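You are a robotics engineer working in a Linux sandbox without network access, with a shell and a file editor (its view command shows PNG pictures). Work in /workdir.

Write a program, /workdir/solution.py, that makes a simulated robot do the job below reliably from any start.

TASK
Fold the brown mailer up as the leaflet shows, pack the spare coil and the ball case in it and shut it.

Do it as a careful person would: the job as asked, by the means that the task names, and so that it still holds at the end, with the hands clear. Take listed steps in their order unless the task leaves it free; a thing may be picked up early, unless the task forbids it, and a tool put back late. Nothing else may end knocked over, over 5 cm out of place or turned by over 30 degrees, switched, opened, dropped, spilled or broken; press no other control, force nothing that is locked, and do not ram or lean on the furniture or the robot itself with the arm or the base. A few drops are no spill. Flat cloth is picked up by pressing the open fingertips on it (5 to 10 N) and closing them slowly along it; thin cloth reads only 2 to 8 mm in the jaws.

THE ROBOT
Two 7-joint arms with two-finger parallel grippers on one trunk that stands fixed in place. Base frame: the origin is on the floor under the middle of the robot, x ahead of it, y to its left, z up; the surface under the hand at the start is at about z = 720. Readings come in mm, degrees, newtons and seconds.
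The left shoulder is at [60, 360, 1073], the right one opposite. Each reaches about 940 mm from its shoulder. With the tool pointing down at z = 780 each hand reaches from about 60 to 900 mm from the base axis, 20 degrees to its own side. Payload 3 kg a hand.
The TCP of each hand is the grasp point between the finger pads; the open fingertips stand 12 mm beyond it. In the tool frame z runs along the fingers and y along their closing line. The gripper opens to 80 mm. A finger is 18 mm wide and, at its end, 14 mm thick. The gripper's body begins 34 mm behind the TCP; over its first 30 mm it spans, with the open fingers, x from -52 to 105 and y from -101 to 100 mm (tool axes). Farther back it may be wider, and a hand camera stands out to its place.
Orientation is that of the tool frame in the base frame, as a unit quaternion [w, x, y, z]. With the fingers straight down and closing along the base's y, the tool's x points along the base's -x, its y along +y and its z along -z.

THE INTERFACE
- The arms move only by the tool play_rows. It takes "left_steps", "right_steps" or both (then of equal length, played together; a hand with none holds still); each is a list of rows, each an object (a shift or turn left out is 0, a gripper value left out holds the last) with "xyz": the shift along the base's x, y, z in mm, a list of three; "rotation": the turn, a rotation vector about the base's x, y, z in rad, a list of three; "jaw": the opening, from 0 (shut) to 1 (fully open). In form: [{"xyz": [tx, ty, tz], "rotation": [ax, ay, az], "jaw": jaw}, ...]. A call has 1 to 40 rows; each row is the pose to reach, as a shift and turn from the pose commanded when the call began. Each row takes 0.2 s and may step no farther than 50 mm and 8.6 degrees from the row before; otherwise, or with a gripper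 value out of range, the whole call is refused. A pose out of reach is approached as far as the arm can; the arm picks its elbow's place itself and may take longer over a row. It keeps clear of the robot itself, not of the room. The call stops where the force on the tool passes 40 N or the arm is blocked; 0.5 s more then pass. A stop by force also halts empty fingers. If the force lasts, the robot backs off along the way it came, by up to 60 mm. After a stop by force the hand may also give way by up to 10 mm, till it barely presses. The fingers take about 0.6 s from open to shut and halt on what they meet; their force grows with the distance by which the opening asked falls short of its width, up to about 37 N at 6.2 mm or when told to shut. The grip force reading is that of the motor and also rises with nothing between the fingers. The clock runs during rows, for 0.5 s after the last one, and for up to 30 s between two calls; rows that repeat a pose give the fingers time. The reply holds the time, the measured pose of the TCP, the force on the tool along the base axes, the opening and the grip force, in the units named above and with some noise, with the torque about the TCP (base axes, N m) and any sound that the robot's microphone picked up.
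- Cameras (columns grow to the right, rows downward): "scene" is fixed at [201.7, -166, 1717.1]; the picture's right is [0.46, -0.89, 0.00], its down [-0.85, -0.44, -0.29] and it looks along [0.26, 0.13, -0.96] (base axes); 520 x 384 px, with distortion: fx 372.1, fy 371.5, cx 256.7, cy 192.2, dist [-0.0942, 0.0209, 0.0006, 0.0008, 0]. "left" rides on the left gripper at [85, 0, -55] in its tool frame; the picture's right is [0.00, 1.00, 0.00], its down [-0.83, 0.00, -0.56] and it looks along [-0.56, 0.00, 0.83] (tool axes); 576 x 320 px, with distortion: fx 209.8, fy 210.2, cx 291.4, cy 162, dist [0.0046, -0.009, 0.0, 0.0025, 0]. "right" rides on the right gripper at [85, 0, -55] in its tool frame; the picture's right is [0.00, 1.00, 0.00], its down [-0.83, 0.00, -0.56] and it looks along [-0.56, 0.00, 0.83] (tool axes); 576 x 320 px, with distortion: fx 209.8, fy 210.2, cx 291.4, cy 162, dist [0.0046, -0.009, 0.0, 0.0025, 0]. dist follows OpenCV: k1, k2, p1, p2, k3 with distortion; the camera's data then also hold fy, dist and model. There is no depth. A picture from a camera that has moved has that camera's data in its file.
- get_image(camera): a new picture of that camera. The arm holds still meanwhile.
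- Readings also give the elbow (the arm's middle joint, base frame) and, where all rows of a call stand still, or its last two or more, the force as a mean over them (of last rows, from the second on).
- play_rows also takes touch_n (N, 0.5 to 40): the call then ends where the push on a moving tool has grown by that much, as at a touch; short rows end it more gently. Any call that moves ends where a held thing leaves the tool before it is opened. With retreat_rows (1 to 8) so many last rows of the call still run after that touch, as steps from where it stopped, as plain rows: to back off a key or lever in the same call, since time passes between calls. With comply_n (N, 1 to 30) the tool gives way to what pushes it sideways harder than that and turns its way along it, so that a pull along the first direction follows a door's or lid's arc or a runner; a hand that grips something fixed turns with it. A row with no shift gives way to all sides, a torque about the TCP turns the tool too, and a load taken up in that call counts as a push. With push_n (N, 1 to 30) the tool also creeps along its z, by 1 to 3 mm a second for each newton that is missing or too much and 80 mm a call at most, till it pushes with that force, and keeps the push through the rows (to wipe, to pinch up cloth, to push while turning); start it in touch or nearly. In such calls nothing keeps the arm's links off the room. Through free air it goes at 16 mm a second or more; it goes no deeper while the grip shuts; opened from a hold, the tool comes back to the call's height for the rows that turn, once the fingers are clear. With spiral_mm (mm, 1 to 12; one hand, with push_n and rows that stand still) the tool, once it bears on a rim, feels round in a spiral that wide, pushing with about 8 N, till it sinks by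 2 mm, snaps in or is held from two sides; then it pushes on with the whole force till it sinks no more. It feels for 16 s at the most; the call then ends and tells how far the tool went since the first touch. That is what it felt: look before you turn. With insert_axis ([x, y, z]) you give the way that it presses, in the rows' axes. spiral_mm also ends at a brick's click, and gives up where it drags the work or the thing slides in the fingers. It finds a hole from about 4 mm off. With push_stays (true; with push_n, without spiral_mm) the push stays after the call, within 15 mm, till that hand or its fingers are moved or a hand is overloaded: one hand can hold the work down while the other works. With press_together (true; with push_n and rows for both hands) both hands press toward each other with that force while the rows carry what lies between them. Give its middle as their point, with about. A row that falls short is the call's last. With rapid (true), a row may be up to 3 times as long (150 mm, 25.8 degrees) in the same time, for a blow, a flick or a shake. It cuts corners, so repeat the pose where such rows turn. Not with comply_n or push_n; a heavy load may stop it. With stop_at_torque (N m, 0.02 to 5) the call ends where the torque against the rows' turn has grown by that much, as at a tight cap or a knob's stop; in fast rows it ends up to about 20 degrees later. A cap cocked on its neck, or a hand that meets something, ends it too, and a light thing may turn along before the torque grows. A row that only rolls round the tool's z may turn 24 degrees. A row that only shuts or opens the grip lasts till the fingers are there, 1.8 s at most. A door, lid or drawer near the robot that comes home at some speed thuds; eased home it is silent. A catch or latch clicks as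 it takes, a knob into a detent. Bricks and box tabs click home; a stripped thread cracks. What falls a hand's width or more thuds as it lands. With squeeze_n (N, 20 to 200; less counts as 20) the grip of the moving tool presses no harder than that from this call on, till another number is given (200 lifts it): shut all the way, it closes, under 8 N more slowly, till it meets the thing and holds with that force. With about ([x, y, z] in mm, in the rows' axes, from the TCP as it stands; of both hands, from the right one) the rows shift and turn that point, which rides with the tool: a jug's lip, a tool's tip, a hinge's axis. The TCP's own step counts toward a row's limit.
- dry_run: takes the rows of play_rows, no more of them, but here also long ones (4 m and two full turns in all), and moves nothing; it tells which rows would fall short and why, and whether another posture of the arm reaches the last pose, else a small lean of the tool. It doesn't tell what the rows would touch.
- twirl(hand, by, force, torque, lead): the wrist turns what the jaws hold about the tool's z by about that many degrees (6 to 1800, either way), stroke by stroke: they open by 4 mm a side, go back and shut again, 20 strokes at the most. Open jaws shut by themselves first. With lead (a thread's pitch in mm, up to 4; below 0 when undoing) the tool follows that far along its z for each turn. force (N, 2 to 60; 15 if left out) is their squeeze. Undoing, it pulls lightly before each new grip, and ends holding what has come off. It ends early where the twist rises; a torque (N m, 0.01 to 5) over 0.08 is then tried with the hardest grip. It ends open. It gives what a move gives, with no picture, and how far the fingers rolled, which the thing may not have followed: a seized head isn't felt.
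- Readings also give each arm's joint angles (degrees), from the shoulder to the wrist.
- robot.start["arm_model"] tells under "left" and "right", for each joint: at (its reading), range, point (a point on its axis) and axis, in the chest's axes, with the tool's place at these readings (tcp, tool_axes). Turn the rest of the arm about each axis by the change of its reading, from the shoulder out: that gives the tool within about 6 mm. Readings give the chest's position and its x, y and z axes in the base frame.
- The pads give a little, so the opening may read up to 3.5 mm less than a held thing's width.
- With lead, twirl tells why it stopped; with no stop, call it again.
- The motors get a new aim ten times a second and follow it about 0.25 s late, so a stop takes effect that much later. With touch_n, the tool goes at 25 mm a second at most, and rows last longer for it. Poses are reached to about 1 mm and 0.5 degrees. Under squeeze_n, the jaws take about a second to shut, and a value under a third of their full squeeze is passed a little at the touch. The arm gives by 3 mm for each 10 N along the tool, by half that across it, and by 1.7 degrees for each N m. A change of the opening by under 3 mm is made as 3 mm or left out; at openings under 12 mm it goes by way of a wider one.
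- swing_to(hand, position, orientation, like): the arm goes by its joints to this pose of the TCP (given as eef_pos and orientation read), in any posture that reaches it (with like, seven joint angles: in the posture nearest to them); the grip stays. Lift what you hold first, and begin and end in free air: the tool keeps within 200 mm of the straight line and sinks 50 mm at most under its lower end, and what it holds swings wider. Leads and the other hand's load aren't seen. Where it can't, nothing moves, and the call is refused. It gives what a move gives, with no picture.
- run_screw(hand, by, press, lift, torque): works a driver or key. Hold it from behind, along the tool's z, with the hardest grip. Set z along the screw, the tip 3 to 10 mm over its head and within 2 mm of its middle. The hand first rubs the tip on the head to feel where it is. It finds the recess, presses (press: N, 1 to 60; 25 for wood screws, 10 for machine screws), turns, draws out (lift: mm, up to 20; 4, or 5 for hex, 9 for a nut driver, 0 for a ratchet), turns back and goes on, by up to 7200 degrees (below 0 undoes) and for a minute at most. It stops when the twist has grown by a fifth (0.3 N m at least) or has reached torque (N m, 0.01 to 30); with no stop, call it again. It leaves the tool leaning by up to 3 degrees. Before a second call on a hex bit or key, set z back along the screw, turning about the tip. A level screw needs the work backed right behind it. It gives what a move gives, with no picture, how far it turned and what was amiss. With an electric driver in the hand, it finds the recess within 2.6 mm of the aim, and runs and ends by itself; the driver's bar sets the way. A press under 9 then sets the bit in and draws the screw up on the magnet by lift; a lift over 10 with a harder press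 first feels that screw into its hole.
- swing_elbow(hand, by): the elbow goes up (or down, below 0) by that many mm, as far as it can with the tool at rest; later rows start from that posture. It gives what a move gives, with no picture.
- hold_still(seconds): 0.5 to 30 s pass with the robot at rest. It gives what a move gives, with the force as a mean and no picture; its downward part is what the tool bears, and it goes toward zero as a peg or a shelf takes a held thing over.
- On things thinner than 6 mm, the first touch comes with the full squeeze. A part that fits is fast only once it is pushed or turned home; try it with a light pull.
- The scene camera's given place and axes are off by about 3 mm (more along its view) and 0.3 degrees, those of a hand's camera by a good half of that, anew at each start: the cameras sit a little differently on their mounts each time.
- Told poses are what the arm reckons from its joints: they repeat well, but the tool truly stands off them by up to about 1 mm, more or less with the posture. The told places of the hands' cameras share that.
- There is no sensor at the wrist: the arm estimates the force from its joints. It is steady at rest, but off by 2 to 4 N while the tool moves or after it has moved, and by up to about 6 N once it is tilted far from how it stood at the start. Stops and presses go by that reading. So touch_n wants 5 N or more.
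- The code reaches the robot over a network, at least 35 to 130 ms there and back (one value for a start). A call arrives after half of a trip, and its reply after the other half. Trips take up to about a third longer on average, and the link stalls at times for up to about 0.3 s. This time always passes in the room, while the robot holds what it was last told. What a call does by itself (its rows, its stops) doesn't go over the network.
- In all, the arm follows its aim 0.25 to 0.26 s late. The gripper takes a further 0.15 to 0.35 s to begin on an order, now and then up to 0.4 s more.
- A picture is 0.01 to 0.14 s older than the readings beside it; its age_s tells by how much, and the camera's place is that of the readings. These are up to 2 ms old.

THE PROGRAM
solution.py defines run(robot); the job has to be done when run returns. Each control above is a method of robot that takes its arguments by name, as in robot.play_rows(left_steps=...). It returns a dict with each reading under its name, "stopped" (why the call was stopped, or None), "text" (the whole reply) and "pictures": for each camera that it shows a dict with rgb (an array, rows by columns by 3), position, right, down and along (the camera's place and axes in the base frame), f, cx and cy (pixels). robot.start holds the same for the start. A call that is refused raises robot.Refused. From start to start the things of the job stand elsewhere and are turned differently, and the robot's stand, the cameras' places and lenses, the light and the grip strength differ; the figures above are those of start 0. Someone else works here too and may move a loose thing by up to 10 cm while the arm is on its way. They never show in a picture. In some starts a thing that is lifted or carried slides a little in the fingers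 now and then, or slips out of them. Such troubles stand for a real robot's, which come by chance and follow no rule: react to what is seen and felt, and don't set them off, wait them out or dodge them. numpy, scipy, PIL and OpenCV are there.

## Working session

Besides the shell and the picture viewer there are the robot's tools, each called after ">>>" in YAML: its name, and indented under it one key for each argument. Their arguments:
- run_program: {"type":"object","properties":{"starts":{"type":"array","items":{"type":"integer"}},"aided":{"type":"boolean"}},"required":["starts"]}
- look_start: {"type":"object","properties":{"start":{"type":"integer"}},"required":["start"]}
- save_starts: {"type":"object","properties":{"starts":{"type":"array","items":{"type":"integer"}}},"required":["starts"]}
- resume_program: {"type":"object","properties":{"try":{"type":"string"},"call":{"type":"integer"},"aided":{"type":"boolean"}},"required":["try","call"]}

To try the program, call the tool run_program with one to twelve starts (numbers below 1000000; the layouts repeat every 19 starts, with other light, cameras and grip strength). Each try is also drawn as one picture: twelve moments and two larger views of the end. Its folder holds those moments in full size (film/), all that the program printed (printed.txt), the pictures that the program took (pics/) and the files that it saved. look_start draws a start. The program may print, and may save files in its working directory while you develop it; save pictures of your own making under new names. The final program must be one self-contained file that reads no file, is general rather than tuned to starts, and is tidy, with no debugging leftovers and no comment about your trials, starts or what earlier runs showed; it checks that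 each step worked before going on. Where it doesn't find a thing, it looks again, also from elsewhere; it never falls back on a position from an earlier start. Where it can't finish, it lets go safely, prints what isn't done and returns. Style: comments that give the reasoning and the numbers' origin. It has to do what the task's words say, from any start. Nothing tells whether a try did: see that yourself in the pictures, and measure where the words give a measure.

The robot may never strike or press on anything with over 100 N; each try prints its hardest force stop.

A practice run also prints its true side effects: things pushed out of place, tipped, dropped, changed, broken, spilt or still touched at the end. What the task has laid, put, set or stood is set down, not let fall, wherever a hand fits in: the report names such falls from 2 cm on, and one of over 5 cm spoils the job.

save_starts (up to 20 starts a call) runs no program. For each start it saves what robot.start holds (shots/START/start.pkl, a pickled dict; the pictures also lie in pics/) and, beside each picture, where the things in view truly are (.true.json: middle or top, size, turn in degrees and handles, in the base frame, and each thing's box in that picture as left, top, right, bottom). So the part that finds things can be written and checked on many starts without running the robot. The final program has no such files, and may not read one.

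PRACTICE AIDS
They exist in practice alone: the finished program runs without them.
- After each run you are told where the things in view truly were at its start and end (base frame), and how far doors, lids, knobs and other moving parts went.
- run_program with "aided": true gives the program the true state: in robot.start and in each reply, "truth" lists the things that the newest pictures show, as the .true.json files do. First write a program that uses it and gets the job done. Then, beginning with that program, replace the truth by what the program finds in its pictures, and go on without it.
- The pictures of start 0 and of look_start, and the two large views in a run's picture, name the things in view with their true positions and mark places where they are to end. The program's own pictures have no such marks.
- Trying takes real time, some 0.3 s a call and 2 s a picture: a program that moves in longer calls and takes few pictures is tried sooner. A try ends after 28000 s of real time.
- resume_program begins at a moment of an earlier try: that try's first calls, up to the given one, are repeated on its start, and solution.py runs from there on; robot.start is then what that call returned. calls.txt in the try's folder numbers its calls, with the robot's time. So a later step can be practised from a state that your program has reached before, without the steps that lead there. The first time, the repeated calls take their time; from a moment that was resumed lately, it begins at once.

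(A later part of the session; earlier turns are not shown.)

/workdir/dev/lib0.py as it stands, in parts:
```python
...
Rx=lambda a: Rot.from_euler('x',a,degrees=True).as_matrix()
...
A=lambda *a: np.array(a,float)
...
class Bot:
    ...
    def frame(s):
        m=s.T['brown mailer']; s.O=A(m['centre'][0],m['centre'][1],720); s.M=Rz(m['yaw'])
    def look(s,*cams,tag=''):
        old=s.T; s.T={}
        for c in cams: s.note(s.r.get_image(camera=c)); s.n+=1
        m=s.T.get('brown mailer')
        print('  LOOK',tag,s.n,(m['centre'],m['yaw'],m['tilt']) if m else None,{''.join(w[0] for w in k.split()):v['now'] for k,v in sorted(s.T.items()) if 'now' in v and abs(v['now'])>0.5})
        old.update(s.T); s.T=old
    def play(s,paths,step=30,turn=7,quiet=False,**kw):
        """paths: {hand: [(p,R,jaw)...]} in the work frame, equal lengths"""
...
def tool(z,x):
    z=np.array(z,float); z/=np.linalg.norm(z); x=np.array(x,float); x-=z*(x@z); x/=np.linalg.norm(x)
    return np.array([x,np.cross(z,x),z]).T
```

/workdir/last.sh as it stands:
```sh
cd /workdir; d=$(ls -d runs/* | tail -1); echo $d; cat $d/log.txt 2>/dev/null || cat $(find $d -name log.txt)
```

>>> run_program:
  starts: [2]
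  aided: true

```text
start 2: the program ran to its end; ended at 90 s after 38 calls; force stops 1, the hardest at 40 N; side effects: spares is still touched; picture: runs/013_start2/film.png
truly, at the start (base frame, mm): brown mailer middle [567.0, -53.0, 721.0], turned 11.0 degrees; spare coil middle [656.0, 315.0, 729.0], turned -148.0 degrees; brown mailer inside top [566.0, -49.0, 723.0], turned 11.0 degrees; ball case middle [467.0, -215.0, 729.0], turned 171.0 degrees; brown mailer tuck flap middle [523.0, 185.0, 721.0], turned to -0.0 degrees (shut 90.0, open 0.0); brown mailer lid middle [537.0, 109.0, 721.0], turned to -0.0 degrees (shut 90.0, open 0.0); brown mailer right lid wing middle [634.0, 127.0, 721.0], turned to 0.0 degrees (shut 90.0, open 0.0); brown mailer left lid wing middle [439.0, 91.0, 721.0], turned to 0.0 degrees (shut 90.0, open 0.0); brown mailer back wall middle [552.0, 29.0, 721.0], turned to -0.0 degrees (shut 90.0, open 0.0); brown mailer left front ear middle [476.0, -153.0, 721.0], turned to -0.0 degrees (shut 90.0, open 0.0); brown mailer right back ear middle [658.0, 47.0, 721.0], turned to 0.0 degrees (shut 90.0, open 0.0); brown mailer front wall middle [582.0, -134.0, 721.0], turned to 0.0 degrees (shut 90.0, open 0.0); brown mailer left back ear middle [446.0, 8.0, 721.0], turned to 0.0 degrees (shut 90.0, open 0.0); brown mailer left outer wall middle [450.0, -74.0, 721.0], turned to -0.0 degrees (shut 90.0, open 0.0); brown mailer left wall top middle [417.0, -81.0, 721.0], turned to 0.0 degrees (shut 90.0, open 0.0); brown mailer right front ear middle [688.0, -113.0, 721.0], turned to -0.0 degrees (shut 90.0, open 0.0)
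truly, at the end (base frame, mm): brown mailer middle [567.0, -41.0, 721.0], turned 14.0 degrees; spare coil middle [656.0, 315.0, 729.0], turned -148.0 degrees; brown mailer inside top [566.0, -37.0, 723.0], turned 14.0 degrees; ball case middle [467.0, -215.0, 729.0], turned 171.0 degrees; brown mailer front wall middle [586.0, -120.0, 730.0], turned to 15.4 degrees (shut 90.0, open 0.0); brown mailer back wall middle [547.0, 40.0, 721.0], turned to 0.0 degrees (shut 90.0, open 0.0); brown mailer left outer wall middle [451.0, -68.0, 722.0], turned to 0.1 degrees (shut 90.0, open 0.0); brown mailer right front ear middle [691.0, -94.0, 729.0], turned to -0.0 degrees (shut 90.0, open 0.0); brown mailer left back ear middle [443.0, 13.0, 722.0], turned to 0.0 degrees (shut 90.0, open 0.0); brown mailer left front ear middle [481.0, -144.0, 729.0], turned to 0.0 degrees (shut 90.0, open 0.0); brown mailer left wall top middle [418.0, -76.0, 722.0], turned to -0.0 degrees (shut 90.0, open 0.0); brown mailer right outer wall middle [682.0, -13.0, 722.0], turned to 0.3 degrees (shut 90.0, open 0.0); brown mailer right back ear middle [653.0, 64.0, 722.0], turned to 0.0 degrees (shut 90.0, open 0.0); brown mailer lid middle [528.0, 119.0, 721.0], turned to -0.0 degrees (shut 90.0, open 0.0); brown mailer left inner wall middle [386.0, -84.0, 722.0], turned to -0.0 degrees (shut 90.0, open 0.0); brown mailer left lid wing middle [432.0, 96.0, 722.0], turned to 0.0 degrees (shut 90.0, open 0.0)
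truly, parts that move: brown mailer tuck flap turns from 90 (shut) to 0 (open) degrees: -0 at the start, -0 to -0 on the way, -0 at the end; brown mailer lid turns from 90 (shut) to 0 (open) degrees: -0 at the start, -0 to -0 on the way, -0 at the end; brown mailer right lid wing turns from 90 (shut) to 0 (open) degrees: 0 at the start, 0 to 0 on the way, 0 at the end; brown mailer left lid wing turns from 90 (shut) to 0 (open) degrees: 0 at the start, 0 to 0 on the way, 0 at the end; brown mailer back wall turns from 90 (shut) to 0 (open) degrees: -0 at the start, -0 to -0 on the way, 0 at the end; brown mailer left front ear turns from 90 (shut) to 0 (open) degrees: -0 at the start, -0 to -0 on the way, 0 at the end; brown mailer right back ear turns from 90 (shut) to 0 (open) degrees: 0 at the start, 0 to 0 on the way, 0 at the end; brown mailer front wall turns from 90 (shut) to 0 (open) degrees: 0 at the start, 0 to 39.3 on the way, 15.4 at the end
```

```bash
cd /workdir && ./last.sh
```

```text
runs/013_start2
2 l [-24.8  15.   17.5] err [0.2 0.  7.5] F [-5.   3.7 16.4] w 0.0 E [ 324  254 1232]  
3 r [  25.5 -121.9   12.3] err [ 0.5 -3.9  0.6] F [-0.5 -8.  -0.7] w 0.0 E [ 324 -298 1255]  
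4 r [  25.3 -117.    36. ] err [ 0.3 -4.4  0.4] F [-0.1 -8.1  1.3] w 0.0 E [ 313 -300 1270]  
  LOOK  5 ([568.0, -52.0, 721.0], 11.0, 0) {'fw': 20.9}
  LOOK rel 7 ([568.0, -52.0, 721.0], 11.0, 0) {'fw': 3.9}
8 r [  26.2 -107.7   48. ] err [ 1.2 -5.3  2.3] F [-0.1 -8.8  5.4] w 0.0 E [ 307 -298 1276]  
  LOOK  9 ([568.0, -51.0, 721.0], 12.0, 0) {'fw': 39.3}
  LOOK rel 11 ([568.0, -51.0, 721.0], 12.0, 0) {'fw': 15.3}
  LOOK  13 ([568.0, -50.0, 721.0], 12.0, 0) {'fw': 32.9}
14 r [  27.7 -105.3   43. ] err [  2.7 -42.4  -4. ] F [-0.2  3.5  0.9] w 0.0 E [ 319 -323 1269] stopped in row 4 (left hand): the force on the tool passed its limit at 40 N (the readings are from after the stop) 
  LOOK  15 ([566.0, -40.0, 721.0], 13.0, 0) {'fw': 15.5}
  LOOK rel 17 ([566.0, -40.0, 721.0], 13.0, 0) {'fw': 15.5}
18 r [ 24.5 -57.6  46.8] err [-0.5 -0.6 -0.2] F [-2.8  0.8 -0.1] w 0.0 E [ 316 -303 1267]  
  LOOK  19 ([566.0, -40.0, 721.0], 13.0, 0) {'fw': 15.4}
  LOOK rel 21 ([566.0, -40.0, 721.0], 13.0, 0) {'fw': 15.4}
22 r [ 24.8 -51.6  47.2] err [-0.2 -0.8  0.2] F [-0.8  2.7  0.8] w 0.0 E [ 316 -301 1267]  
  LOOK  23 ([566.0, -40.0, 721.0], 13.0, 0) {'fw': 15.4}
  LOOK rel 25 ([566.0, -40.0, 721.0], 13.0, 0) {'fw': 15.4}
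26 r [ 25.4 -44.7  47.2] err [ 0.4 -0.9  0.2] F [-2.   0.4  0.6] w 0.0 E [ 322 -312 1262]  
  LOOK  27 ([566.0, -40.0, 721.0], 13.0, 0) {'fw': 15.4}
  LOOK rel 29 ([567.0, -40.0, 721.0], 13.0, 0) {'fw': 15.4}
30 r [ 24.7 -35.4  46.1] err [-0.3 -0.1 -0.9] F [-0.4  0.5 -1. ] w 0.0 E [ 327 -318 1256]  
  LOOK  31 ([567.0, -40.0, 721.0], 14.0, 0) {'fw': 15.4}
  LOOK rel 33 ([567.0, -41.0, 721.0], 14.0, 0) {'fw': 15.4}
  LOOK  34 ([567.0, -41.0, 721.0], 14.0, 0) {'fw': 15.4}
  LOOK  36 ([567.0, -41.0, 721.0], 14.0, 0) {'fw': 15.4}
```

```bash
cd /workdir && cat > dev/e1.py <<'E'
def run(robot):
    b=Bot(robot); b.frame()
    Dl=tool([0,-.42,-.906],[0,1,0])
    def fin(y,z,lean=0,x=25):
        R=Rx(lean)@tool([0,0,-1],[0,-1,0])
        return (A(x,y,z)-R@A(-9,0,12),R)
    D=fin(0,0,0)[1]
    b.play({'left':[([-25,60,150],Dl,0),([-25,25,30],Dl),([-25,25,20],Dl)],'right':[([30,-200,150],D,0),fin(-122,15,0),fin(-122,4,0)]},quiet=True)
    b.play({'left':[([-25,25,10],Dl)]},step=2)
    b.play({'right':[fin(-117,-0.3,0),fin(-109,-0.3,0)]},step=3)
    def arc(a,r=56.5,dz=0):
        t=np.radians(a); return fin(-52.4-r*np.cos(t),-.3+r*np.sin(t)+dz,0)
    b.play({'right':[arc(x) for x in (5,10,15,20,25,28)]})
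    b.look('right')
    b.play({'right':[fin(-125,25,0),fin(-125,1,0)]},quiet=True)
    b.look('right',tag='rel')
    def poke(a,h=25):
        t=np.radians(a); return fin(-52.4-1.5/np.sin(t)-(h-1.5)/np.tan(t),h)
    b.play({'right':[fin(-117,0.5),fin(-110,0.5)]+[arc(x,58,-7) for x in (10,17,24,31,38,45,52,60)]},step=5); b.look('right')
    b.play({'right':[fin(-120,35),fin(-120,12)]},step=8,quiet=True); b.look('right',tag='rel')
    b.play({'right':[arc(x,60,-15) for x in (30,40,50,60,70)]},step=5,quiet=True); b.look('right')
    for a in (75,90,105,120,135):
        b.play({'right':[poke(a,30)]},step=5); b.look('right')
        b.play({'right':[fin(-112,25)]},step=8,quiet=True); b.look('right',tag='rel')
    robot.hold_still(seconds=10); b.look('right')
    robot.hold_still(seconds=30); b.look('right','scene')
E
cat dev/lib0.py dev/e1.py > solution.py
```

```text
(no output)
```

>>> run_program:
  starts: [2]
  aided: true

```text
start 2: the program ran to its end; ended at 92 s after 38 calls; force stops 0; side effects: spares is still touched; picture: runs/014_start2/film.png
truly, at the start (base frame, mm): brown mailer middle [567.0, -53.0, 721.0], turned 11.0 degrees; spare coil middle [656.0, 315.0, 729.0], turned -148.0 degrees; brown mailer inside top [566.0, -49.0, 723.0], turned 11.0 degrees; ball case middle [467.0, -215.0, 729.0], turned 171.0 degrees; brown mailer tuck flap middle [523.0, 185.0, 721.0], turned to -0.0 degrees (shut 90.0, open 0.0); brown mailer lid middle [537.0, 109.0, 721.0], turned to -0.0 degrees (shut 90.0, open 0.0); brown mailer right lid wing middle [634.0, 127.0, 721.0], turned to 0.0 degrees (shut 90.0, open 0.0); brown mailer left lid wing middle [439.0, 91.0, 721.0], turned to 0.0 degrees (shut 90.0, open 0.0); brown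 mailer back wall middle [552.0, 29.0, 721.0], turned to -0.0 degrees (shut 90.0, open 0.0); brown mailer left front ear middle [476.0, -153.0, 721.0], turned to -0.0 degrees (shut 90.0, open 0.0); brown mailer right back ear middle [658.0, 47.0, 721.0], turned to 0.0 degrees (shut 90.0, open 0.0); brown mailer front wall middle [582.0, -134.0, 721.0], turned to 0.0 degrees (shut 90.0, open 0.0); brown mailer left back ear middle [446.0, 8.0, 721.0], turned to 0.0 degrees (shut 90.0, open 0.0); brown mailer left outer wall middle [450.0, -74.0, 721.0], turned to -0.0 degrees (shut 90.0, open 0.0); brown mailer left wall top middle [417.0, -81.0, 721.0], turned to 0.0 degrees (shut 90.0, open 0.0); brown mailer right front ear middle [688.0, -113.0, 721.0], turned to -0.0 degrees (shut 90.0, open 0.0)
truly, at the end (base frame, mm): brown mailer middle [570.0, -51.0, 721.0], turned 13.0 degrees; spare coil middle [656.0, 315.0, 729.0], turned -148.0 degrees; brown mailer inside top [569.0, -47.0, 723.0], turned 13.0 degrees; ball case middle [467.0, -215.0, 729.0], turned 171.0 degrees; brown mailer front wall middle [584.0, -114.0, 749.0], turned to 65.6 degrees (shut 90.0, open 0.0); brown mailer back wall middle [551.0, 31.0, 722.0], turned to 0.1 degrees (shut 90.0, open 0.0); brown mailer left outer wall middle [454.0, -77.0, 722.0], turned to 0.3 degrees (shut 90.0, open 0.0); brown mailer left back ear middle [446.0, 5.0, 722.0], turned to 0.0 degrees (shut 90.0, open 0.0); brown mailer right front ear middle [689.0, -90.0, 748.0], turned to -0.0 degrees (shut 90.0, open 0.0); brown mailer left front ear middle [479.0, -137.0, 748.0], turned to -0.0 degrees (shut 90.0, open 0.0); brown mailer left wall top middle [421.0, -84.0, 722.0], turned to -0.0 degrees (shut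 90.0, open 0.0); brown mailer lid middle [534.0, 110.0, 722.0], turned to -0.1 degrees (shut 90.0, open 0.0); brown mailer right back ear middle [657.0, 53.0, 722.0], turned to 0.0 degrees (shut 90.0, open 0.0); brown mailer right outer wall middle [686.0, -24.0, 722.0], turned to 0.0 degrees (shut 90.0, open 0.0); brown mailer left lid wing middle [437.0, 88.0, 722.0], turned to -0.0 degrees (shut 90.0, open 0.0); brown mailer left inner wall middle [388.0, -92.0, 722.0], turned to -0.0 degrees (shut 90.0, open 0.0)
truly, parts that move: brown mailer tuck flap turns from 90 (shut) to 0 (open) degrees: -0 at the start, -0 to -0 on the way, -0 at the end; brown mailer lid turns from 90 (shut) to 0 (open) degrees: -0 at the start, -0.1 to -0 on the way, -0.1 at the end; brown mailer right lid wing turns from 90 (shut) to 0 (open) degrees: 0 at the start, 0 to 0 on the way, 0 at the end; brown mailer left lid wing turns from 90 (shut) to 0 (open) degrees: 0 at the start, 0 to 0 on the way, -0 at the end; brown mailer back wall turns from 90 (shut) to 0 (open) degrees: -0 at the start, -0 to 0.1 on the way, 0.1 at the end; brown mailer left front ear turns from 90 (shut) to 0 (open) degrees: -0 at the start, -0 to -0 on the way, -0 at the end; brown mailer right back ear turns from 90 (shut) to 0 (open) degrees: 0 at the start, 0 to 0 on the way, 0 at the end; brown mailer front wall turns from 90 (shut) to 0 (open) degrees: 0 at the start, 0 to 130.2 on the way, 65.6 at the end
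```

```bash
cd /workdir && ./last.sh
```

```text
runs/014_start2
2 l [-24.7  25.2  17.5] err [0.3 0.2 7.5] F [-5.   3.4 17.1] w 0.0 E [ 325  261 1234]  
3 r [  25.4 -122.3   12.3] err [ 0.4 -4.3  0.6] F [-0.5 -7.7  0.1] w 0.0 E [ 324 -299 1256]  
4 r [  25.5 -115.8   38.7] err [ 0.5 -4.5  0.5] F [-0.3 -7.6  1.1] w 0.0 E [ 312 -300 1271]  
  LOOK  5 ([568.0, -52.0, 721.0], 11.0, 0) {'fw': 23.1}
  LOOK rel 7 ([568.0, -52.0, 721.0], 11.0, 0) {'fw': 5.0}
8 r [ 25.  -93.9  58. ] err [ 0.  -3.5  3.1] F [-2.1 -8.7  8. ] w 0.0 E [ 302 -296 1282]  
  LOOK  9 ([568.0, -51.0, 721.0], 12.0, 0) {'fw': 57.7}
  LOOK rel 11 ([568.0, -51.0, 721.0], 12.0, 0) {'fw': 25.8}
  LOOK  13 ([568.0, -51.0, 721.0], 12.0, 0) {'fw': 69.2}
14 r [ 25.7 -72.2  55.5] err [ 0.7 -1.6 13.5] F [-8.5 -8.7 28.6] w 0.0 E [ 302 -284 1278]  
  LOOK  15 ([568.0, -51.0, 721.0], 12.0, 0) {'fw': 79.7}
  LOOK rel 17 ([569.0, -51.0, 721.0], 12.0, 0) {'fw': 33.9}
18 r [ 25.  -63.3  41.6] err [-0.  -0.4 -0.4] F [-2.7 -1.   1.6] w 0.0 E [ 308 -279 1269]  
  LOOK  19 ([569.0, -51.0, 721.0], 12.0, 0) {'fw': 89.3}
  LOOK rel 21 ([569.0, -51.0, 721.0], 12.0, 0) {'fw': 43.0}
22 r [ 25.3 -58.2  41.9] err [ 0.3 -2.9 -0.1] F [ 0.2 -4.9  0.5] w 0.0 E [ 313 -286 1267]  
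  LOOK  23 ([569.0, -50.0, 721.0], 12.0, 0) {'fw': 94.4}
  LOOK rel 25 ([569.0, -50.0, 721.0], 12.0, 0) {'fw': 47.0}
26 r [ 25.1 -49.2  41. ] err [ 0.1 -2.5 -1. ] F [-1.5 -6.4  1.6] w 0.0 E [ 318 -296 1261]  
  LOOK  27 ([569.0, -50.0, 721.0], 12.0, 0) {'fw': 112.5}
  LOOK rel 29 ([569.0, -50.0, 721.0], 12.0, 0) {'fw': 55.3}
30 r [ 25.3 -36.7  42. ] err [ 0.3 -1.7  0. ] F [-1.5 -3.6  0.5] w 0.0 E [ 328 -314 1255]  
  LOOK  31 ([569.0, -50.0, 721.0], 13.0, 0) {'fw': 130.1}
  LOOK rel 33 ([569.0, -50.0, 721.0], 13.0, 0) {'fw': 65.6}
  LOOK  34 ([570.0, -50.0, 721.0], 13.0, 0) {'fw': 65.6}
  LOOK  36 ([570.0, -51.0, 721.0], 13.0, 0) {'fw': 65.6}
```

```bash
cd /workdir && cat > dev/e1.py <<'E'
def run(robot):
    b=Bot(robot); b.frame()
    Dl=tool([0,-.42,-.906],[0,1,0])
    def fin(y,z,lean=0,x=25):
        R=Rx(lean)@tool([0,0,-1],[0,-1,0])
        return (A(x,y,z)-R@A(-9,0,12),R)
    D=fin(0,0,0)[1]
    b.play({'left':[([-25,60,150],Dl,0),([-25,25,30],Dl),([-25,25,20],Dl)],'right':[([30,-200,150],D,0),fin(-122,15,0),fin(-122,4,0)]},quiet=True)
    b.play({'left':[([-25,25,10],Dl)]},step=2,quiet=True)
    b.play({'right':[fin(-117,-0.3,0),fin(-109,-0.3,0)]},step=3,quiet=True)
    def arc(a,r=56.5,dz=0):
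        t=np.radians(a); return fin(-52.4-r*np.cos(t),-.3+r*np.sin(t)+dz,0)
    b.play({'right':[arc(x) for x in (5,10,15,20,25,28)]},quiet=True)
    b.play({'right':[fin(-125,25,0),fin(-125,1,0)]},quiet=True)
    def face(a,r=38):
        t=np.radians(a); return fin(-52.4-r*np.cos(t)-1.4*np.sin(t),1.4+r*np.sin(t)-1.4*np.cos(t))
    b.play({'right':[fin(-117,0.5),fin(-110,0.5)]+[arc(x,58,-7) for x in (10,17,24,31,38,45,52,60,70,80)]+[fin(-53,48),face(100)]},step=5); b.look('right')
    b.play({'left':[([-25,25,30],Dl),([-25,75,30],Dl),([-25,75,10],Dl)]},step=10,quiet=True)
    b.look('right')
    robot.hold_still(seconds=30)
    b.play({'right':[fin(-112,25)]},step=8,quiet=True); b.look('right',tag='rel')
    for a in (130,150,165,180):
        b.play({'right':[face(x) for x in range(100,a+1,5)]},step=5); b.look('right')
        b.play({'right':[face(x) for x in range(a,89,-10)]+[fin(-112,35)]},step=8,quiet=True); b.look('right',tag='rel')
    # back flat
    b.play({'right':[fin(-100,75),fin(-10,75),fin(-10,35)]},quiet=True)
    def inner(a,r=38):
        t=np.radians(a); return fin(-52.4-r*np.cos(t)+1.4*np.sin(t)+18,1.4+r*np.sin(t)+1.4*np.cos(t))
    for a in (60,30,2):
        b.play({'right':[inner(x) for x in range(90,a-1,-4)]},step=5); b.look('right')
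        b.play({'right':[inner(x) for x in range(a,100,10)]},step=8,quiet=True); b.look('right',tag='rel')
    b.look('scene')
E
cat dev/lib0.py dev/e1.py > solution.py
```

```text
(no output)
```

>>> run_program:
  starts: [2]
  aided: true

```text
start 2: the program ran to its end; ended at 108 s after 42 calls; force stops 1, the hardest at 47 N; side effects: spares is still touched; picture: runs/015_start2/film.png
truly, at the start (base frame, mm): brown mailer middle [567.0, -53.0, 721.0], turned 11.0 degrees; spare coil middle [656.0, 315.0, 729.0], turned -148.0 degrees; brown mailer inside top [566.0, -49.0, 723.0], turned 11.0 degrees; ball case middle [467.0, -215.0, 729.0], turned 171.0 degrees; brown mailer tuck flap middle [523.0, 185.0, 721.0], turned to -0.0 degrees (shut 90.0, open 0.0); brown mailer lid middle [537.0, 109.0, 721.0], turned to -0.0 degrees (shut 90.0, open 0.0); brown mailer right lid wing middle [634.0, 127.0, 721.0], turned to 0.0 degrees (shut 90.0, open 0.0); brown mailer left lid wing middle [439.0, 91.0, 721.0], turned to 0.0 degrees (shut 90.0, open 0.0); brown mailer back wall middle [552.0, 29.0, 721.0], turned to -0.0 degrees (shut 90.0, open 0.0); brown mailer left front ear middle [476.0, -153.0, 721.0], turned to -0.0 degrees (shut 90.0, open 0.0); brown mailer right back ear middle [658.0, 47.0, 721.0], turned to 0.0 degrees (shut 90.0, open 0.0); brown mailer front wall middle [582.0, -134.0, 721.0], turned to 0.0 degrees (shut 90.0, open 0.0); brown mailer left back ear middle [446.0, 8.0, 721.0], turned to 0.0 degrees (shut 90.0, open 0.0); brown mailer left outer wall middle [450.0, -74.0, 721.0], turned to -0.0 degrees (shut 90.0, open 0.0); brown mailer left wall top middle [417.0, -81.0, 721.0], turned to 0.0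 degrees (shut 90.0, open 0.0); brown mailer right front ear middle [688.0, -113.0, 721.0], turned to -0.0 degrees (shut 90.0, open 0.0)
truly, at the end (base frame, mm): brown mailer middle [555.0, 13.0, 721.0], turned 15.0 degrees; spare coil middle [656.0, 315.0, 729.0], turned -148.0 degrees; brown mailer inside top [554.0, 17.0, 723.0], turned 15.0 degrees; ball case middle [467.0, -215.0, 729.0], turned 171.0 degrees; brown mailer front wall middle [575.0, -61.0, 739.0], turned to 36.0 degrees (shut 90.0, open 0.0); brown mailer back wall middle [533.0, 94.0, 722.0], turned to 0.0 degrees (shut 90.0, open 0.0); brown mailer left outer wall middle [440.0, -18.0, 722.0], turned to 0.0 degrees (shut 90.0, open 0.0); brown mailer right front ear middle [679.0, -31.0, 739.0], turned to -0.0 degrees (shut 90.0, open 0.0); brown mailer left back ear middle [429.0, 63.0, 722.0], turned to 0.1 degrees (shut 90.0, open 0.0); brown mailer left front ear middle [471.0, -88.0, 739.0], turned to 0.0 degrees (shut 90.0, open 0.0); brown mailer left wall top middle [407.0, -27.0, 722.0], turned to 0.0 degrees (shut 90.0, open 0.0); brown mailer right outer wall middle [670.0, 45.0, 722.0], turned to 0.1 degrees (shut 90.0, open 0.0); brown mailer right back ear middle [637.0, 121.0, 722.0], turned to 0.2 degrees (shut 90.0, open 0.0); brown mailer lid middle [511.0, 172.0, 722.0], turned to -0.0 degrees (shut 90.0, open 0.0); brown mailer left inner wall middle [375.0, -36.0, 722.0], turned to 0.0 degrees (shut 90.0, open 0.0); brown mailer left lid wing middle [415.0, 146.0, 722.0], turned to 0.1 degrees (shut 90.0, open 0.0)
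truly, parts that move: brown mailer tuck flap turns from 90 (shut) to 0 (open) degrees: -0 at the start, -0 to -0 on the way, -0 at the end; brown mailer lid turns from 90 (shut) to 0 (open) degrees: -0 at the start, -0.1 to -0 on the way, -0 at the end; brown mailer right lid wing turns from 90 (shut) to 0 (open) degrees: 0 at the start, 0 to 0 on the way, 0 at the end; brown mailer left lid wing turns from 90 (shut) to 0 (open) degrees: 0 at the start, 0 to 0.1 on the way, 0.1 at the end; brown mailer back wall turns from 90 (shut) to 0 (open) degrees: -0 at the start, -0 to 0.1 on the way, 0 at the end; brown mailer left front ear turns from 90 (shut) to 0 (open) degrees: -0 at the start, -0 to -0 on the way, 0 at the end; brown mailer right back ear turns from 90 (shut) to 0 (open) degrees: 0 at the start, 0 to 0.2 on the way, 0.2 at the end; brown mailer front wall turns from 90 (shut) to 0 (open) degrees: 0 at the start, 0 to 97 on the way, 36 at the end
```

```bash
cd /workdir && ./last.sh
```

```text
runs/015_start2
6 r [ 25.3 -57.   52.7] err [ 0.3 -0.8  1.6] F [-0.5 -2.9  1.5] w 0.0 E [ 304 -279 1273]  
  LOOK  7 ([568.0, -51.0, 721.0], 12.0, 0) {'fw': 97.0}
  LOOK  9 ([558.0, -8.0, 721.0], 15.0, 0) {'fw': 49.5}
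  LOOK rel 11 ([560.0, -8.0, 721.0], 15.0, 0) {'fw': 47.7}
12 r [ 25.  -40.4  50.6] err [ 0.  -2.4  7.2] F [-6.2 -7.6 15.7] w 0.0 E [ 306 -275 1271]  
  LOOK  13 ([560.0, -8.0, 721.0], 15.0, 0) {'fw': 67.2}
  LOOK rel 15 ([560.0, -8.0, 721.0], 15.0, 0) {'fw': 47.7}
16 r [ 24.3 -29.8  33.4] err [-0.7 -0.6 -0.2] F [ 0.1 -0.3 -0.3] w 0.0 E [ 313 -269 1258]  
  LOOK  17 ([560.0, -8.0, 721.0], 15.0, 0) {'fw': 78.4}
  LOOK rel 19 ([560.0, -8.0, 721.0], 15.0, 0) {'fw': 47.7}
20 r [ 24.6 -26.1  27.7] err [-0.4 -1.   3.1] F [-1.3 -2.9  7.4] w 0.0 E [ 313 -264 1254]  
  LOOK  21 ([560.0, -8.0, 721.0], 15.0, 0) {'fw': 82.5}
  LOOK rel 23 ([560.0, -8.0, 721.0], 15.0, 0) {'fw': 47.7}
24 r [ 24.6 -24.3  27.7] err [-0.4 -0.9 12.9] F [-12.5  -7.2  29.4] w 0.0 E [ 316 -266 1253]  
  LOOK  25 ([560.0, -8.0, 721.0], 15.0, 0) {'fw': 84.5}
26 r [ 25.6 -23.2  25.4] err [  0.6  97.8 -21.6] F [1.5 0.6 0.5] w 3.4 E [ 317 -266 1251] stopped in row 2 (right hand): the force on the tool passed its limit at 47 N (the readings are from after the stop) 
  LOOK rel 27 ([554.0, 13.0, 721.0], 15.0, 0) {'fw': 61.8}
29 r [ 25.3 -60.3  48.9] err [ 0.3 -0.3  1.3] F [-1.   1.4  0.7] w 0.0 E [ 308 -287 1271]  
  LOOK  30 ([555.0, 14.0, 721.0], 15.0, 0) {'fw': 36.0}
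  LOOK rel 32 ([555.0, 14.0, 721.0], 15.0, 0) {'fw': 36.0}
33 r [ 24.9 -76.4  34.5] err [-0.1 -0.7  0.9] F [-0.7  0.9 -0.2] w 0.0 E [ 315 -292 1264]  
  LOOK  34 ([555.0, 14.0, 721.0], 15.0, 0) {'fw': 36.0}
  LOOK rel 36 ([555.0, 14.0, 721.0], 15.0, 0) {'fw': 36.0}
37 r [ 25.6 -82.   17.4] err [ 0.6 -0.7  1.3] F [-2.3 -0.2  0.7] w 0.0 E [ 322 -291 1255]  
  LOOK  38 ([555.0, 14.0, 721.0], 15.0, 0) {'fw': 36.0}
  LOOK rel 40 ([555.0, 13.0, 721.0], 15.0, 0) {'fw': 36.0}
  LOOK  41 ([555.0, 13.0, 721.0], 15.0, 0) {'fw': 36.0}
```

```bash
cd /workdir && python3 - <<'E'
s=open('dev/e1.py').read()
a=s.index("    b.play({'left':[([-25,25,30],Dl),([-25,75,30]")
c=s.index("    # back flat")
s=s[:a]+'''    robot.hold_still(seconds=30)
    b.play({'right':[face(90),face(70),fin(-112,35)]},step=8,quiet=True); b.look('right',tag='rel')
    b.play({'left':[([-25,25,30],Dl),([-25,75,30],Dl),([-25,75,10],Dl)]},step=10,quiet=True)
    for a in (130,150,165,180):
        b.play({'right':[face(x,55) for x in (50,60,70,80)]+[face(x) for x in range(90,a+1,5)]},step=8); b.look('right')
        b.play({'right':[face(x) for x in range(a,89,-10)]+[fin(-112,35)]},step=8,quiet=True); b.look('right',tag='rel')
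'''+s[c:]
open('dev/e1.py','w').write(s)
E
cat dev/lib0.py dev/e1.py > solution.py
```

```text
(no output)
```

>>> run_program:
  starts: [2]
  aided: true

```text
start 2: the program ran to its end; ended at 109 s after 41 calls; force stops 3, the hardest at 48 N; side effects: spares back is still touched; picture: runs/016_start2/film.png
truly, at the start (base frame, mm): brown mailer middle [567.0, -53.0, 721.0], turned 11.0 degrees; spare coil middle [656.0, 315.0, 729.0], turned -148.0 degrees; brown mailer inside top [566.0, -49.0, 723.0], turned 11.0 degrees; ball case middle [467.0, -215.0, 729.0], turned 171.0 degrees; brown mailer tuck flap middle [523.0, 185.0, 721.0], turned to -0.0 degrees (shut 90.0, open 0.0); brown mailer lid middle [537.0, 109.0, 721.0], turned to -0.0 degrees (shut 90.0, open 0.0); brown mailer right lid wing middle [634.0, 127.0, 721.0], turned to 0.0 degrees (shut 90.0, open 0.0); brown mailer left lid wing middle [439.0, 91.0, 721.0], turned to 0.0 degrees (shut 90.0, open 0.0); brown mailer back wall middle [552.0, 29.0, 721.0], turned to -0.0 degrees (shut 90.0, open 0.0); brown mailer left front ear middle [476.0, -153.0, 721.0], turned to -0.0 degrees (shut 90.0, open 0.0); brown mailer right back ear middle [658.0, 47.0, 721.0], turned to 0.0 degrees (shut 90.0, open 0.0); brown mailer front wall middle [582.0, -134.0, 721.0], turned to 0.0 degrees (shut 90.0, open 0.0); brown mailer left back ear middle [446.0, 8.0, 721.0], turned to 0.0 degrees (shut 90.0, open 0.0); brown mailer left outer wall middle [450.0, -74.0, 721.0], turned to -0.0 degrees (shut 90.0, open 0.0); brown mailer left wall top middle [417.0, -81.0, 721.0], turned to 0.0 degrees (shut 90.0, open 0.0); brown mailer right front ear middle [688.0, -113.0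, 721.0], turned to -0.0 degrees (shut 90.0, open 0.0)
truly, at the end (base frame, mm): brown mailer middle [572.0, -42.0, 721.0], turned 14.0 degrees; spare coil middle [656.0, 315.0, 729.0], turned -148.0 degrees; brown mailer inside top [571.0, -38.0, 723.0], turned 14.0 degrees; ball case middle [467.0, -215.0, 729.0], turned 171.0 degrees; brown mailer back wall middle [552.0, 39.0, 721.0], turned to 0.0 degrees (shut 90.0, open 0.0); brown mailer front wall middle [591.0, -119.0, 735.0], turned to 26.2 degrees (shut 90.0, open 0.0); brown mailer left back ear middle [448.0, 12.0, 722.0], turned to 0.7 degrees (shut 90.0, open 0.0); brown mailer lid middle [533.0, 118.0, 721.0], turned to 0.0 degrees (shut 90.0, open 0.0); brown mailer right front ear middle [696.0, -93.0, 734.0], turned to -2.3 degrees (shut 90.0, open 0.0); brown mailer left outer wall middle [457.0, -70.0, 722.0], turned to 0.3 degrees (shut 90.0, open 0.0); brown mailer left lid wing middle [437.0, 95.0, 722.0], turned to 0.1 degrees (shut 90.0, open 0.0); brown mailer right outer wall middle [688.0, -13.0, 722.0], turned to 0.1 degrees (shut 90.0, open 0.0); brown mailer left front ear middle [486.0, -144.0, 734.0], turned to -2.3 degrees (shut 90.0, open 0.0); brown mailer right back ear middle [658.0, 63.0, 722.0], turned to 0.4 degrees (shut 90.0, open 0.0); brown mailer left wall top middle [424.0, -78.0, 722.0], turned to -0.1 degrees (shut 90.0, open 0.0); brown mailer right wall top middle [721.0, -5.0, 722.0], turned to -0.1 degrees (shut 90.0, open 0.0)
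truly, parts that move: brown mailer tuck flap turns from 90 (shut) to 0 (open) degrees: -0 at the start, -0 to -0 on the way, -0 at the end; brown mailer lid turns from 90 (shut) to 0 (open) degrees: -0 at the start, -0 to 0.6 on the way, 0 at the end; brown mailer right lid wing turns from 90 (shut) to 0 (open) degrees: 0 at the start, 0 to 0.1 on the way, 0.1 at the end; brown mailer left lid wing turns from 90 (shut) to 0 (open) degrees: 0 at the start, 0 to 0.1 on the way, 0.1 at the end; brown mailer back wall turns from 90 (shut) to 0 (open) degrees: -0 at the start, -0 to 0.5 on the way, 0 at the end; brown mailer left front ear turns from 90 (shut) to 0 (open) degrees: -0 at the start, -12.9 to -0 on the way, -2.3 at the end; brown mailer right back ear turns from 90 (shut) to 0 (open) degrees: 0 at the start, 0 to 0.4 on the way, 0.4 at the end; brown mailer front wall turns from 90 (shut) to 0 (open) degrees: 0 at the start, 0 to 144.4 on the way, 26.2 at the end
```

```bash
cd /workdir && ./last.sh
```

```text
runs/016_start2
6 r [ 25.3 -57.4  52.4] err [ 0.3 -1.2  1.3] F [-2.8 -1.8  2.2] w 0.0 E [ 304 -280 1275]  
  LOOK  7 ([568.0, -51.0, 721.0], 12.0, 0) {'fw': 95.3}
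  LOOK rel 9 ([568.0, -51.0, 721.0], 12.0, 0) {'fw': 55.8}
11 r [ 24.7 -38.7  44.4] err [-0.3 -0.7  1. ] F [-1.8 -2.6  2.9] w 0.0 E [ 308 -272 1267]  
  LOOK  12 ([568.0, -51.0, 721.0], 12.0, 0) {'fw': 127.5, 'l': 0.6}
  LOOK rel 14 ([569.0, -51.0, 722.0], 12.0, 1) {'fw': 64.7, 'l': 0.6}
15 r [ 25.2 -32.6  38.3] err [ 0.2 -3.4  4.7] F [ -7.5 -10.4  11.9] w 0.0 E [ 310 -270 1261]  
  LOOK  16 ([569.0, -51.0, 721.0], 12.0, 0) {'fw': 140.3, 'lfe': -5.5, 'l': 0.6, 'rfe': -5.5}
  LOOK rel 18 ([569.0, -51.0, 722.0], 12.0, 0) {'fw': 74.1, 'lfe': -1.0, 'l': 0.6, 'rfe': -1.0}
19 r [ 25.7 -30.3  36.5] err [ 0.7 -5.2 11.9] F [-13.5 -14.2  27.3] w 0.0 E [ 311 -267 1260]  
  LOOK  20 ([569.0, -51.0, 721.0], 12.0, 0) {'fw': 144.4, 'lfe': -12.9, 'l': 0.6, 'rfe': -12.9}
21 r [ 28.7 -28.7  39.2] err [ 3.7 92.3 -7.8] F [ 4.8 -1.5  4.5] w 2.9 E [ 310 -267 1260] stopped in row 2 (right hand): the force on the tool passed its limit at 48 N (the readings are from after the stop) 
  LOOK rel 22 ([569.0, -47.0, 721.0], 13.0, 0) {'fw': 139.8, 'lbe': 0.7, 'lfe': -8.8, 'rfe': -8.8}
23 r [ 26.8 -28.   34.8] err [ 1.8 -4.6 20. ] F [-0.5 -0.3  7. ] w 0.0 E [ 312 -268 1258] stopped in row 36 (right hand): the force on the tool passed its limit at 43 N (the readings are from after the stop) 
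  LOOK  24 ([572.0, -41.0, 721.0], 15.0, 0) {'fw': 139.6, 'lbe': 0.7, 'lfe': -8.0, 'low': 0.6, 'rfe': -8.0}
25 r [ 28.  -26.3  34.6] err [  3.   94.7 -12.4] F [-0.6 -0.7  6.6] w 0.0 E [ 313 -269 1257] stopped in row 4 (right hand): the force on the tool passed its limit at 45 N (the readings are from after the stop) 
  LOOK rel 26 ([573.0, -40.0, 721.0], 15.0, 0) {'fw': 140.0, 'lbe': 0.7, 'lfe': -9.0, 'rfe': -9.0}
28 r [ 24.4 -59.9  45.4] err [-0.6  0.1 -2.2] F [ 0.4  1.1 -0.8] w 0.0 E [ 310 -286 1270]  
  LOOK  29 ([573.0, -41.0, 721.0], 14.0, 0) {'fw': 46.5, 'lbe': 0.7, 'lfe': -4.6, 'rfe': -4.6}
  LOOK rel 31 ([573.0, -41.0, 721.0], 14.0, 0) {'fw': 64.4, 'lbe': 0.7, 'lfe': -4.6, 'rfe': -4.6}
32 r [ 23.5 -75.3  31.8] err [-1.5  0.3 -1.8] F [1.3 3.8 1. ] w 0.0 E [ 316 -291 1264]  
  LOOK  33 ([572.0, -42.0, 721.0], 14.0, 0) {'fw': 21.5, 'lbe': 0.7, 'lfe': -2.0, 'rfe': -1.9}
  LOOK rel 35 ([572.0, -42.0, 721.0], 14.0, 0) {'fw': 48.2, 'lbe': 0.7, 'lfe': -2.3, 'rfe': -2.3}
36 r [ 24.6 -81.2  15.2] err [-0.4  0.1 -0.9] F [-2.2  2.6  3.3] w 0.0 E [ 324 -291 1253]  
  LOOK  37 ([572.0, -42.0, 721.0], 14.0, 0) {'lbe': 0.7}
  LOOK rel 39 ([572.0, -42.0, 721.0], 14.0, 0) {'fw': 26.2, 'lbe': 0.7, 'lfe': -2.3, 'rfe': -2.3}
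  LOOK  40 ([572.0, -42.0, 721.0], 14.0, 0) {'fw': 26.2, 'lbe': 0.7, 'lfe': -2.3, 'rfe': -2.3}
```

```bash
cd /workdir && python3 - <<'E'
s=open('dev/e1.py').read()
a=s.index("    robot.hold_still(seconds=30)")
s=s[:a]+'''    b.play({'right':[face(90),face(70),fin(-112,35)]},step=8,quiet=True); b.look('right',tag='rel')
    b.play({'left':[([-25,25,30],Dl),([-25,75,30],Dl),([-25,75,10],Dl)]},step=10,quiet=True)
    for t in (0,5,10,20,30,60,120):
        b.play({'right':[face(x,55) for x in (50,60,70,80)]+[face(x) for x in range(90,131,5)]},step=8,quiet=True); b.look('right',tag=t)
        while t>0: robot.hold_still(seconds=min(t,30)); t-=30
        b.play({'right':[face(x) for x in range(130,89,-10)]+[fin(-112,35)]},step=8,quiet=True); b.look('right',tag='rel')
    for i in range(3):
        robot.hold_still(seconds=30); b.look('right',tag='free')
'''
open('dev/e1.py','w').write(s)
E
cat dev/lib0.py dev/e1.py > solution.py
```

```text
(no output)
```

>>> run_program:
  starts: [2]
  aided: true

```text
start 2: the program ran to its end; ended at 422 s after 54 calls; force stops 1, the hardest at 40 N; side effects: spares front is still touched; picture: runs/017_start2/film.png
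truly, at the start (base frame, mm): brown mailer middle [567.0, -53.0, 721.0], turned 11.0 degrees; spare coil middle [656.0, 315.0, 729.0], turned -148.0 degrees; brown mailer inside top [566.0, -49.0, 723.0], turned 11.0 degrees; ball case middle [467.0, -215.0, 729.0], turned 171.0 degrees; brown mailer tuck flap middle [523.0, 185.0, 721.0], turned to -0.0 degrees (shut 90.0, open 0.0); brown mailer lid middle [537.0, 109.0, 721.0], turned to -0.0 degrees (shut 90.0, open 0.0); brown mailer right lid wing middle [634.0, 127.0, 721.0], turned to 0.0 degrees (shut 90.0, open 0.0); brown mailer left lid wing middle [439.0, 91.0, 721.0], turned to 0.0 degrees (shut 90.0, open 0.0); brown mailer back wall middle [552.0, 29.0, 721.0], turned to -0.0 degrees (shut 90.0, open 0.0); brown mailer left front ear middle [476.0, -153.0, 721.0], turned to -0.0 degrees (shut 90.0, open 0.0); brown mailer right back ear middle [658.0, 47.0, 721.0], turned to 0.0 degrees (shut 90.0, open 0.0); brown mailer front wall middle [582.0, -134.0, 721.0], turned to 0.0 degrees (shut 90.0, open 0.0); brown mailer left back ear middle [446.0, 8.0, 721.0], turned to 0.0 degrees (shut 90.0, open 0.0); brown mailer left outer wall middle [450.0, -74.0, 721.0], turned to -0.0 degrees (shut 90.0, open 0.0); brown mailer left wall top middle [417.0, -81.0, 721.0], turned to 0.0 degrees (shut 90.0, open 0.0); brown mailer right front ear middle [688.0, -113.0, 721.0], turned to -0.0 degrees (shut 90.0, open 0.0)
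truly, at the end (base frame, mm): brown mailer middle [578.0, -83.0, 722.0], turned 10.0 degrees; spare coil middle [656.0, 315.0, 729.0], turned -148.0 degrees; brown mailer inside top [577.0, -79.0, 723.0], turned 10.0 degrees; ball case middle [467.0, -215.0, 729.0], turned 171.0 degrees; brown mailer front wall middle [591.0, -159.0, 739.0], turned to 35.6 degrees (shut 90.0, open 0.0); brown mailer back wall middle [564.0, -1.0, 722.0], turned to -0.1 degrees (shut 90.0, open 0.0); brown mailer lid middle [550.0, 79.0, 721.0], turned to 0.0 degrees (shut 90.0, open 0.0); brown mailer left back ear middle [458.0, -21.0, 722.0], turned to 0.1 degrees (shut 90.0, open 0.0); brown mailer left lid wing middle [452.0, 62.0, 722.0], turned to 0.0 degrees (shut 90.0, open 0.0); brown mailer right front ear middle [697.0, -140.0, 738.0], turned to -0.0 degrees (shut 90.0, open 0.0); brown mailer left front ear middle [484.0, -177.0, 738.0], turned to -0.0 degrees (shut 90.0, open 0.0); brown mailer right outer wall middle [695.0, -63.0, 722.0], turned to 0.0 degrees (shut 90.0, open 0.0); brown mailer left outer wall middle [461.0, -103.0, 722.0], turned to 0.0 degrees (shut 90.0, open 0.0); brown mailer tuck flap middle [537.0, 155.0, 722.0], turned to 0.0 degrees (shut 90.0, open 0.0); brown mailer right back ear middle [670.0, 16.0, 722.0], turned to 0.1 degrees (shut 90.0, open 0.0); brown mailer right lid wing middle [648.0, 96.0, 722.0], turned to 0.0 degrees (shut 90.0, open 0.0)
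truly, parts that move: brown mailer tuck flap turns from 90 (shut) to 0 (open) degrees: -0 at the start, -0 to -0 on the way, 0 at the end; brown mailer lid turns from 90 (shut) to 0 (open) degrees: -0 at the start, -0.1 to 0.4 on the way, 0 at the end; brown mailer right lid wing turns from 90 (shut) to 0 (open) degrees: 0 at the start, 0 to 0 on the way, 0 at the end; brown mailer left lid wing turns from 90 (shut) to 0 (open) degrees: 0 at the start, 0 to 0 on the way, 0 at the end; brown mailer back wall turns from 90 (shut) to 0 (open) degrees: -0 at the start, -0.1 to 0.1 on the way, -0.1 at the end; brown mailer left front ear turns from 90 (shut) to 0 (open) degrees: -0 at the start, -0 to -0 on the way, -0 at the end; brown mailer right back ear turns from 90 (shut) to 0 (open) degrees: 0 at the start, 0 to 0.1 on the way, 0.1 at the end; brown mailer front wall turns from 90 (shut) to 0 (open) degrees: 0 at the start, 0 to 97.5 on the way, 35.6 at the end
```

```bash
cd /workdir && ./last.sh; tail -5 runs/017*/calls.txt | cut -c1-200
```

```text
runs/017_start2
6 r [ 24.9 -56.4  52.7] err [-0.1 -0.2  1.6] F [-1.1 -2.9  2.9] w 0.0 E [ 302 -277 1274]  
  LOOK  7 ([568.0, -51.0, 721.0], 12.0, 0) {'fw': 97.5}
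  LOOK rel 9 ([568.0, -51.0, 721.0], 12.0, 0) {'fw': 47.3}
10 l [-25.2  75.9  17.9] err [-0.2  0.9  7.9] F [ 0.8 -1.6  0.1] w 0.0 E [ 329  297 1247] stopped in row 9 (left hand): the force on the tool passed its limit at 40 N (the readings are from after the stop) 
  LOOK 0 12 ([566.0, -42.0, 722.0], 12.0, 0) {'fw': 47.3}
  LOOK rel 14 ([576.0, -76.0, 722.0], 10.0, 0) {'fw': 32.3}
  LOOK 5 16 ([576.0, -74.0, 722.0], 10.0, 0) {'fw': 35.7}
  LOOK rel 18 ([577.0, -80.0, 722.0], 10.0, 0) {'fw': 34.0}
  LOOK 10 20 ([577.0, -80.0, 722.0], 10.0, 0) {'fw': 35.6}
  LOOK rel 22 ([577.0, -81.0, 722.0], 10.0, 0) {'fw': 34.9}
  LOOK 20 24 ([577.0, -81.0, 722.0], 10.0, 0) {'fw': 35.6}
  LOOK rel 26 ([577.0, -82.0, 722.0], 10.0, 0) {'fw': 35.1}
  LOOK 30 28 ([578.0, -82.0, 722.0], 10.0, 0) {'fw': 35.6}
  LOOK rel 30 ([578.0, -82.0, 722.0], 10.0, 0) {'fw': 35.3}
  LOOK 60 32 ([578.0, -82.0, 722.0], 10.0, 0) {'fw': 35.7}
  LOOK rel 34 ([578.0, -83.0, 722.0], 10.0, 0) {'fw': 35.6}
  LOOK 120 36 ([578.0, -83.0, 722.0], 10.0, 0) {'fw': 35.7}
  LOOK rel 38 ([578.0, -83.0, 722.0], 10.0, 0) {'fw': 35.6}
  LOOK free 39 ([578.0, -83.0, 722.0], 10.0, 0) {'fw': 35.6}
  LOOK free 40 ([578.0, -83.0, 722.0], 10.0, 0) {'fw': 35.6}
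  LOOK free 41 ([578.0, -83.0, 722.0], 10.0, 0) {'fw': 35.6}
50 360.5 s get_image
51 391.1 s hold_still
52 391.1 s get_image
53 421.7 s hold_still
54 421.8 s get_image
```

```bash
cd /workdir && cat > dev/e1.py <<'E'
def run(robot):
    b=Bot(robot); b.frame()
    Dl=tool([0,-.42,-.906],[0,1,0])
    def fin(y,z,lean=0,x=25):
        R=Rx(lean)@tool([0,0,-1],[0,-1,0])
        return (A(x,y,z)-R@A(-9,0,12),R)
    def face(a,r=38):
        t=np.radians(a); return fin(-52.4-r*np.cos(t)-1.4*np.sin(t),1.4+r*np.sin(t)-1.4*np.cos(t))
    b.play({'left':[([-25,25,30],Dl),([-25,75,30],Dl),([-25,75,20],Dl)]},step=10,quiet=True)
    b.play({'left':[([-25,75,13],Dl)]},step=2)
    for t in (0,5,10,20,30,60):
        r=b.play({'right':[face(x,55) for x in (50,60,70,80)]+[face(x) for x in range(90,131,5)]},step=8,quiet=True); b.look('right',tag=t)
        if r['stopped']: return
        while t>0: robot.hold_still(seconds=min(t,30)); t-=30
        b.play({'right':[face(x) for x in range(130,89,-10)]+[fin(-112,35)]},step=8,quiet=True); b.look('right',tag='rel')
    for i in range(1):
        robot.hold_still(seconds=20); b.look('right',tag='free')
E
cat dev/lib0.py dev/e1.py > solution.py; head -12 runs/017*/calls.txt
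```

```text
1 4.8 s play_rows
2 6.4 s play_rows
3 8.1 s play_rows
4 9.9 s play_rows
5 10.9 s play_rows
6 17.5 s play_rows
7 17.6 s get_image
8 19.9 s play_rows
9 20.0 s get_image
10 22.4 s play_rows
11 27.1 s play_rows
12 27.2 s get_image
```

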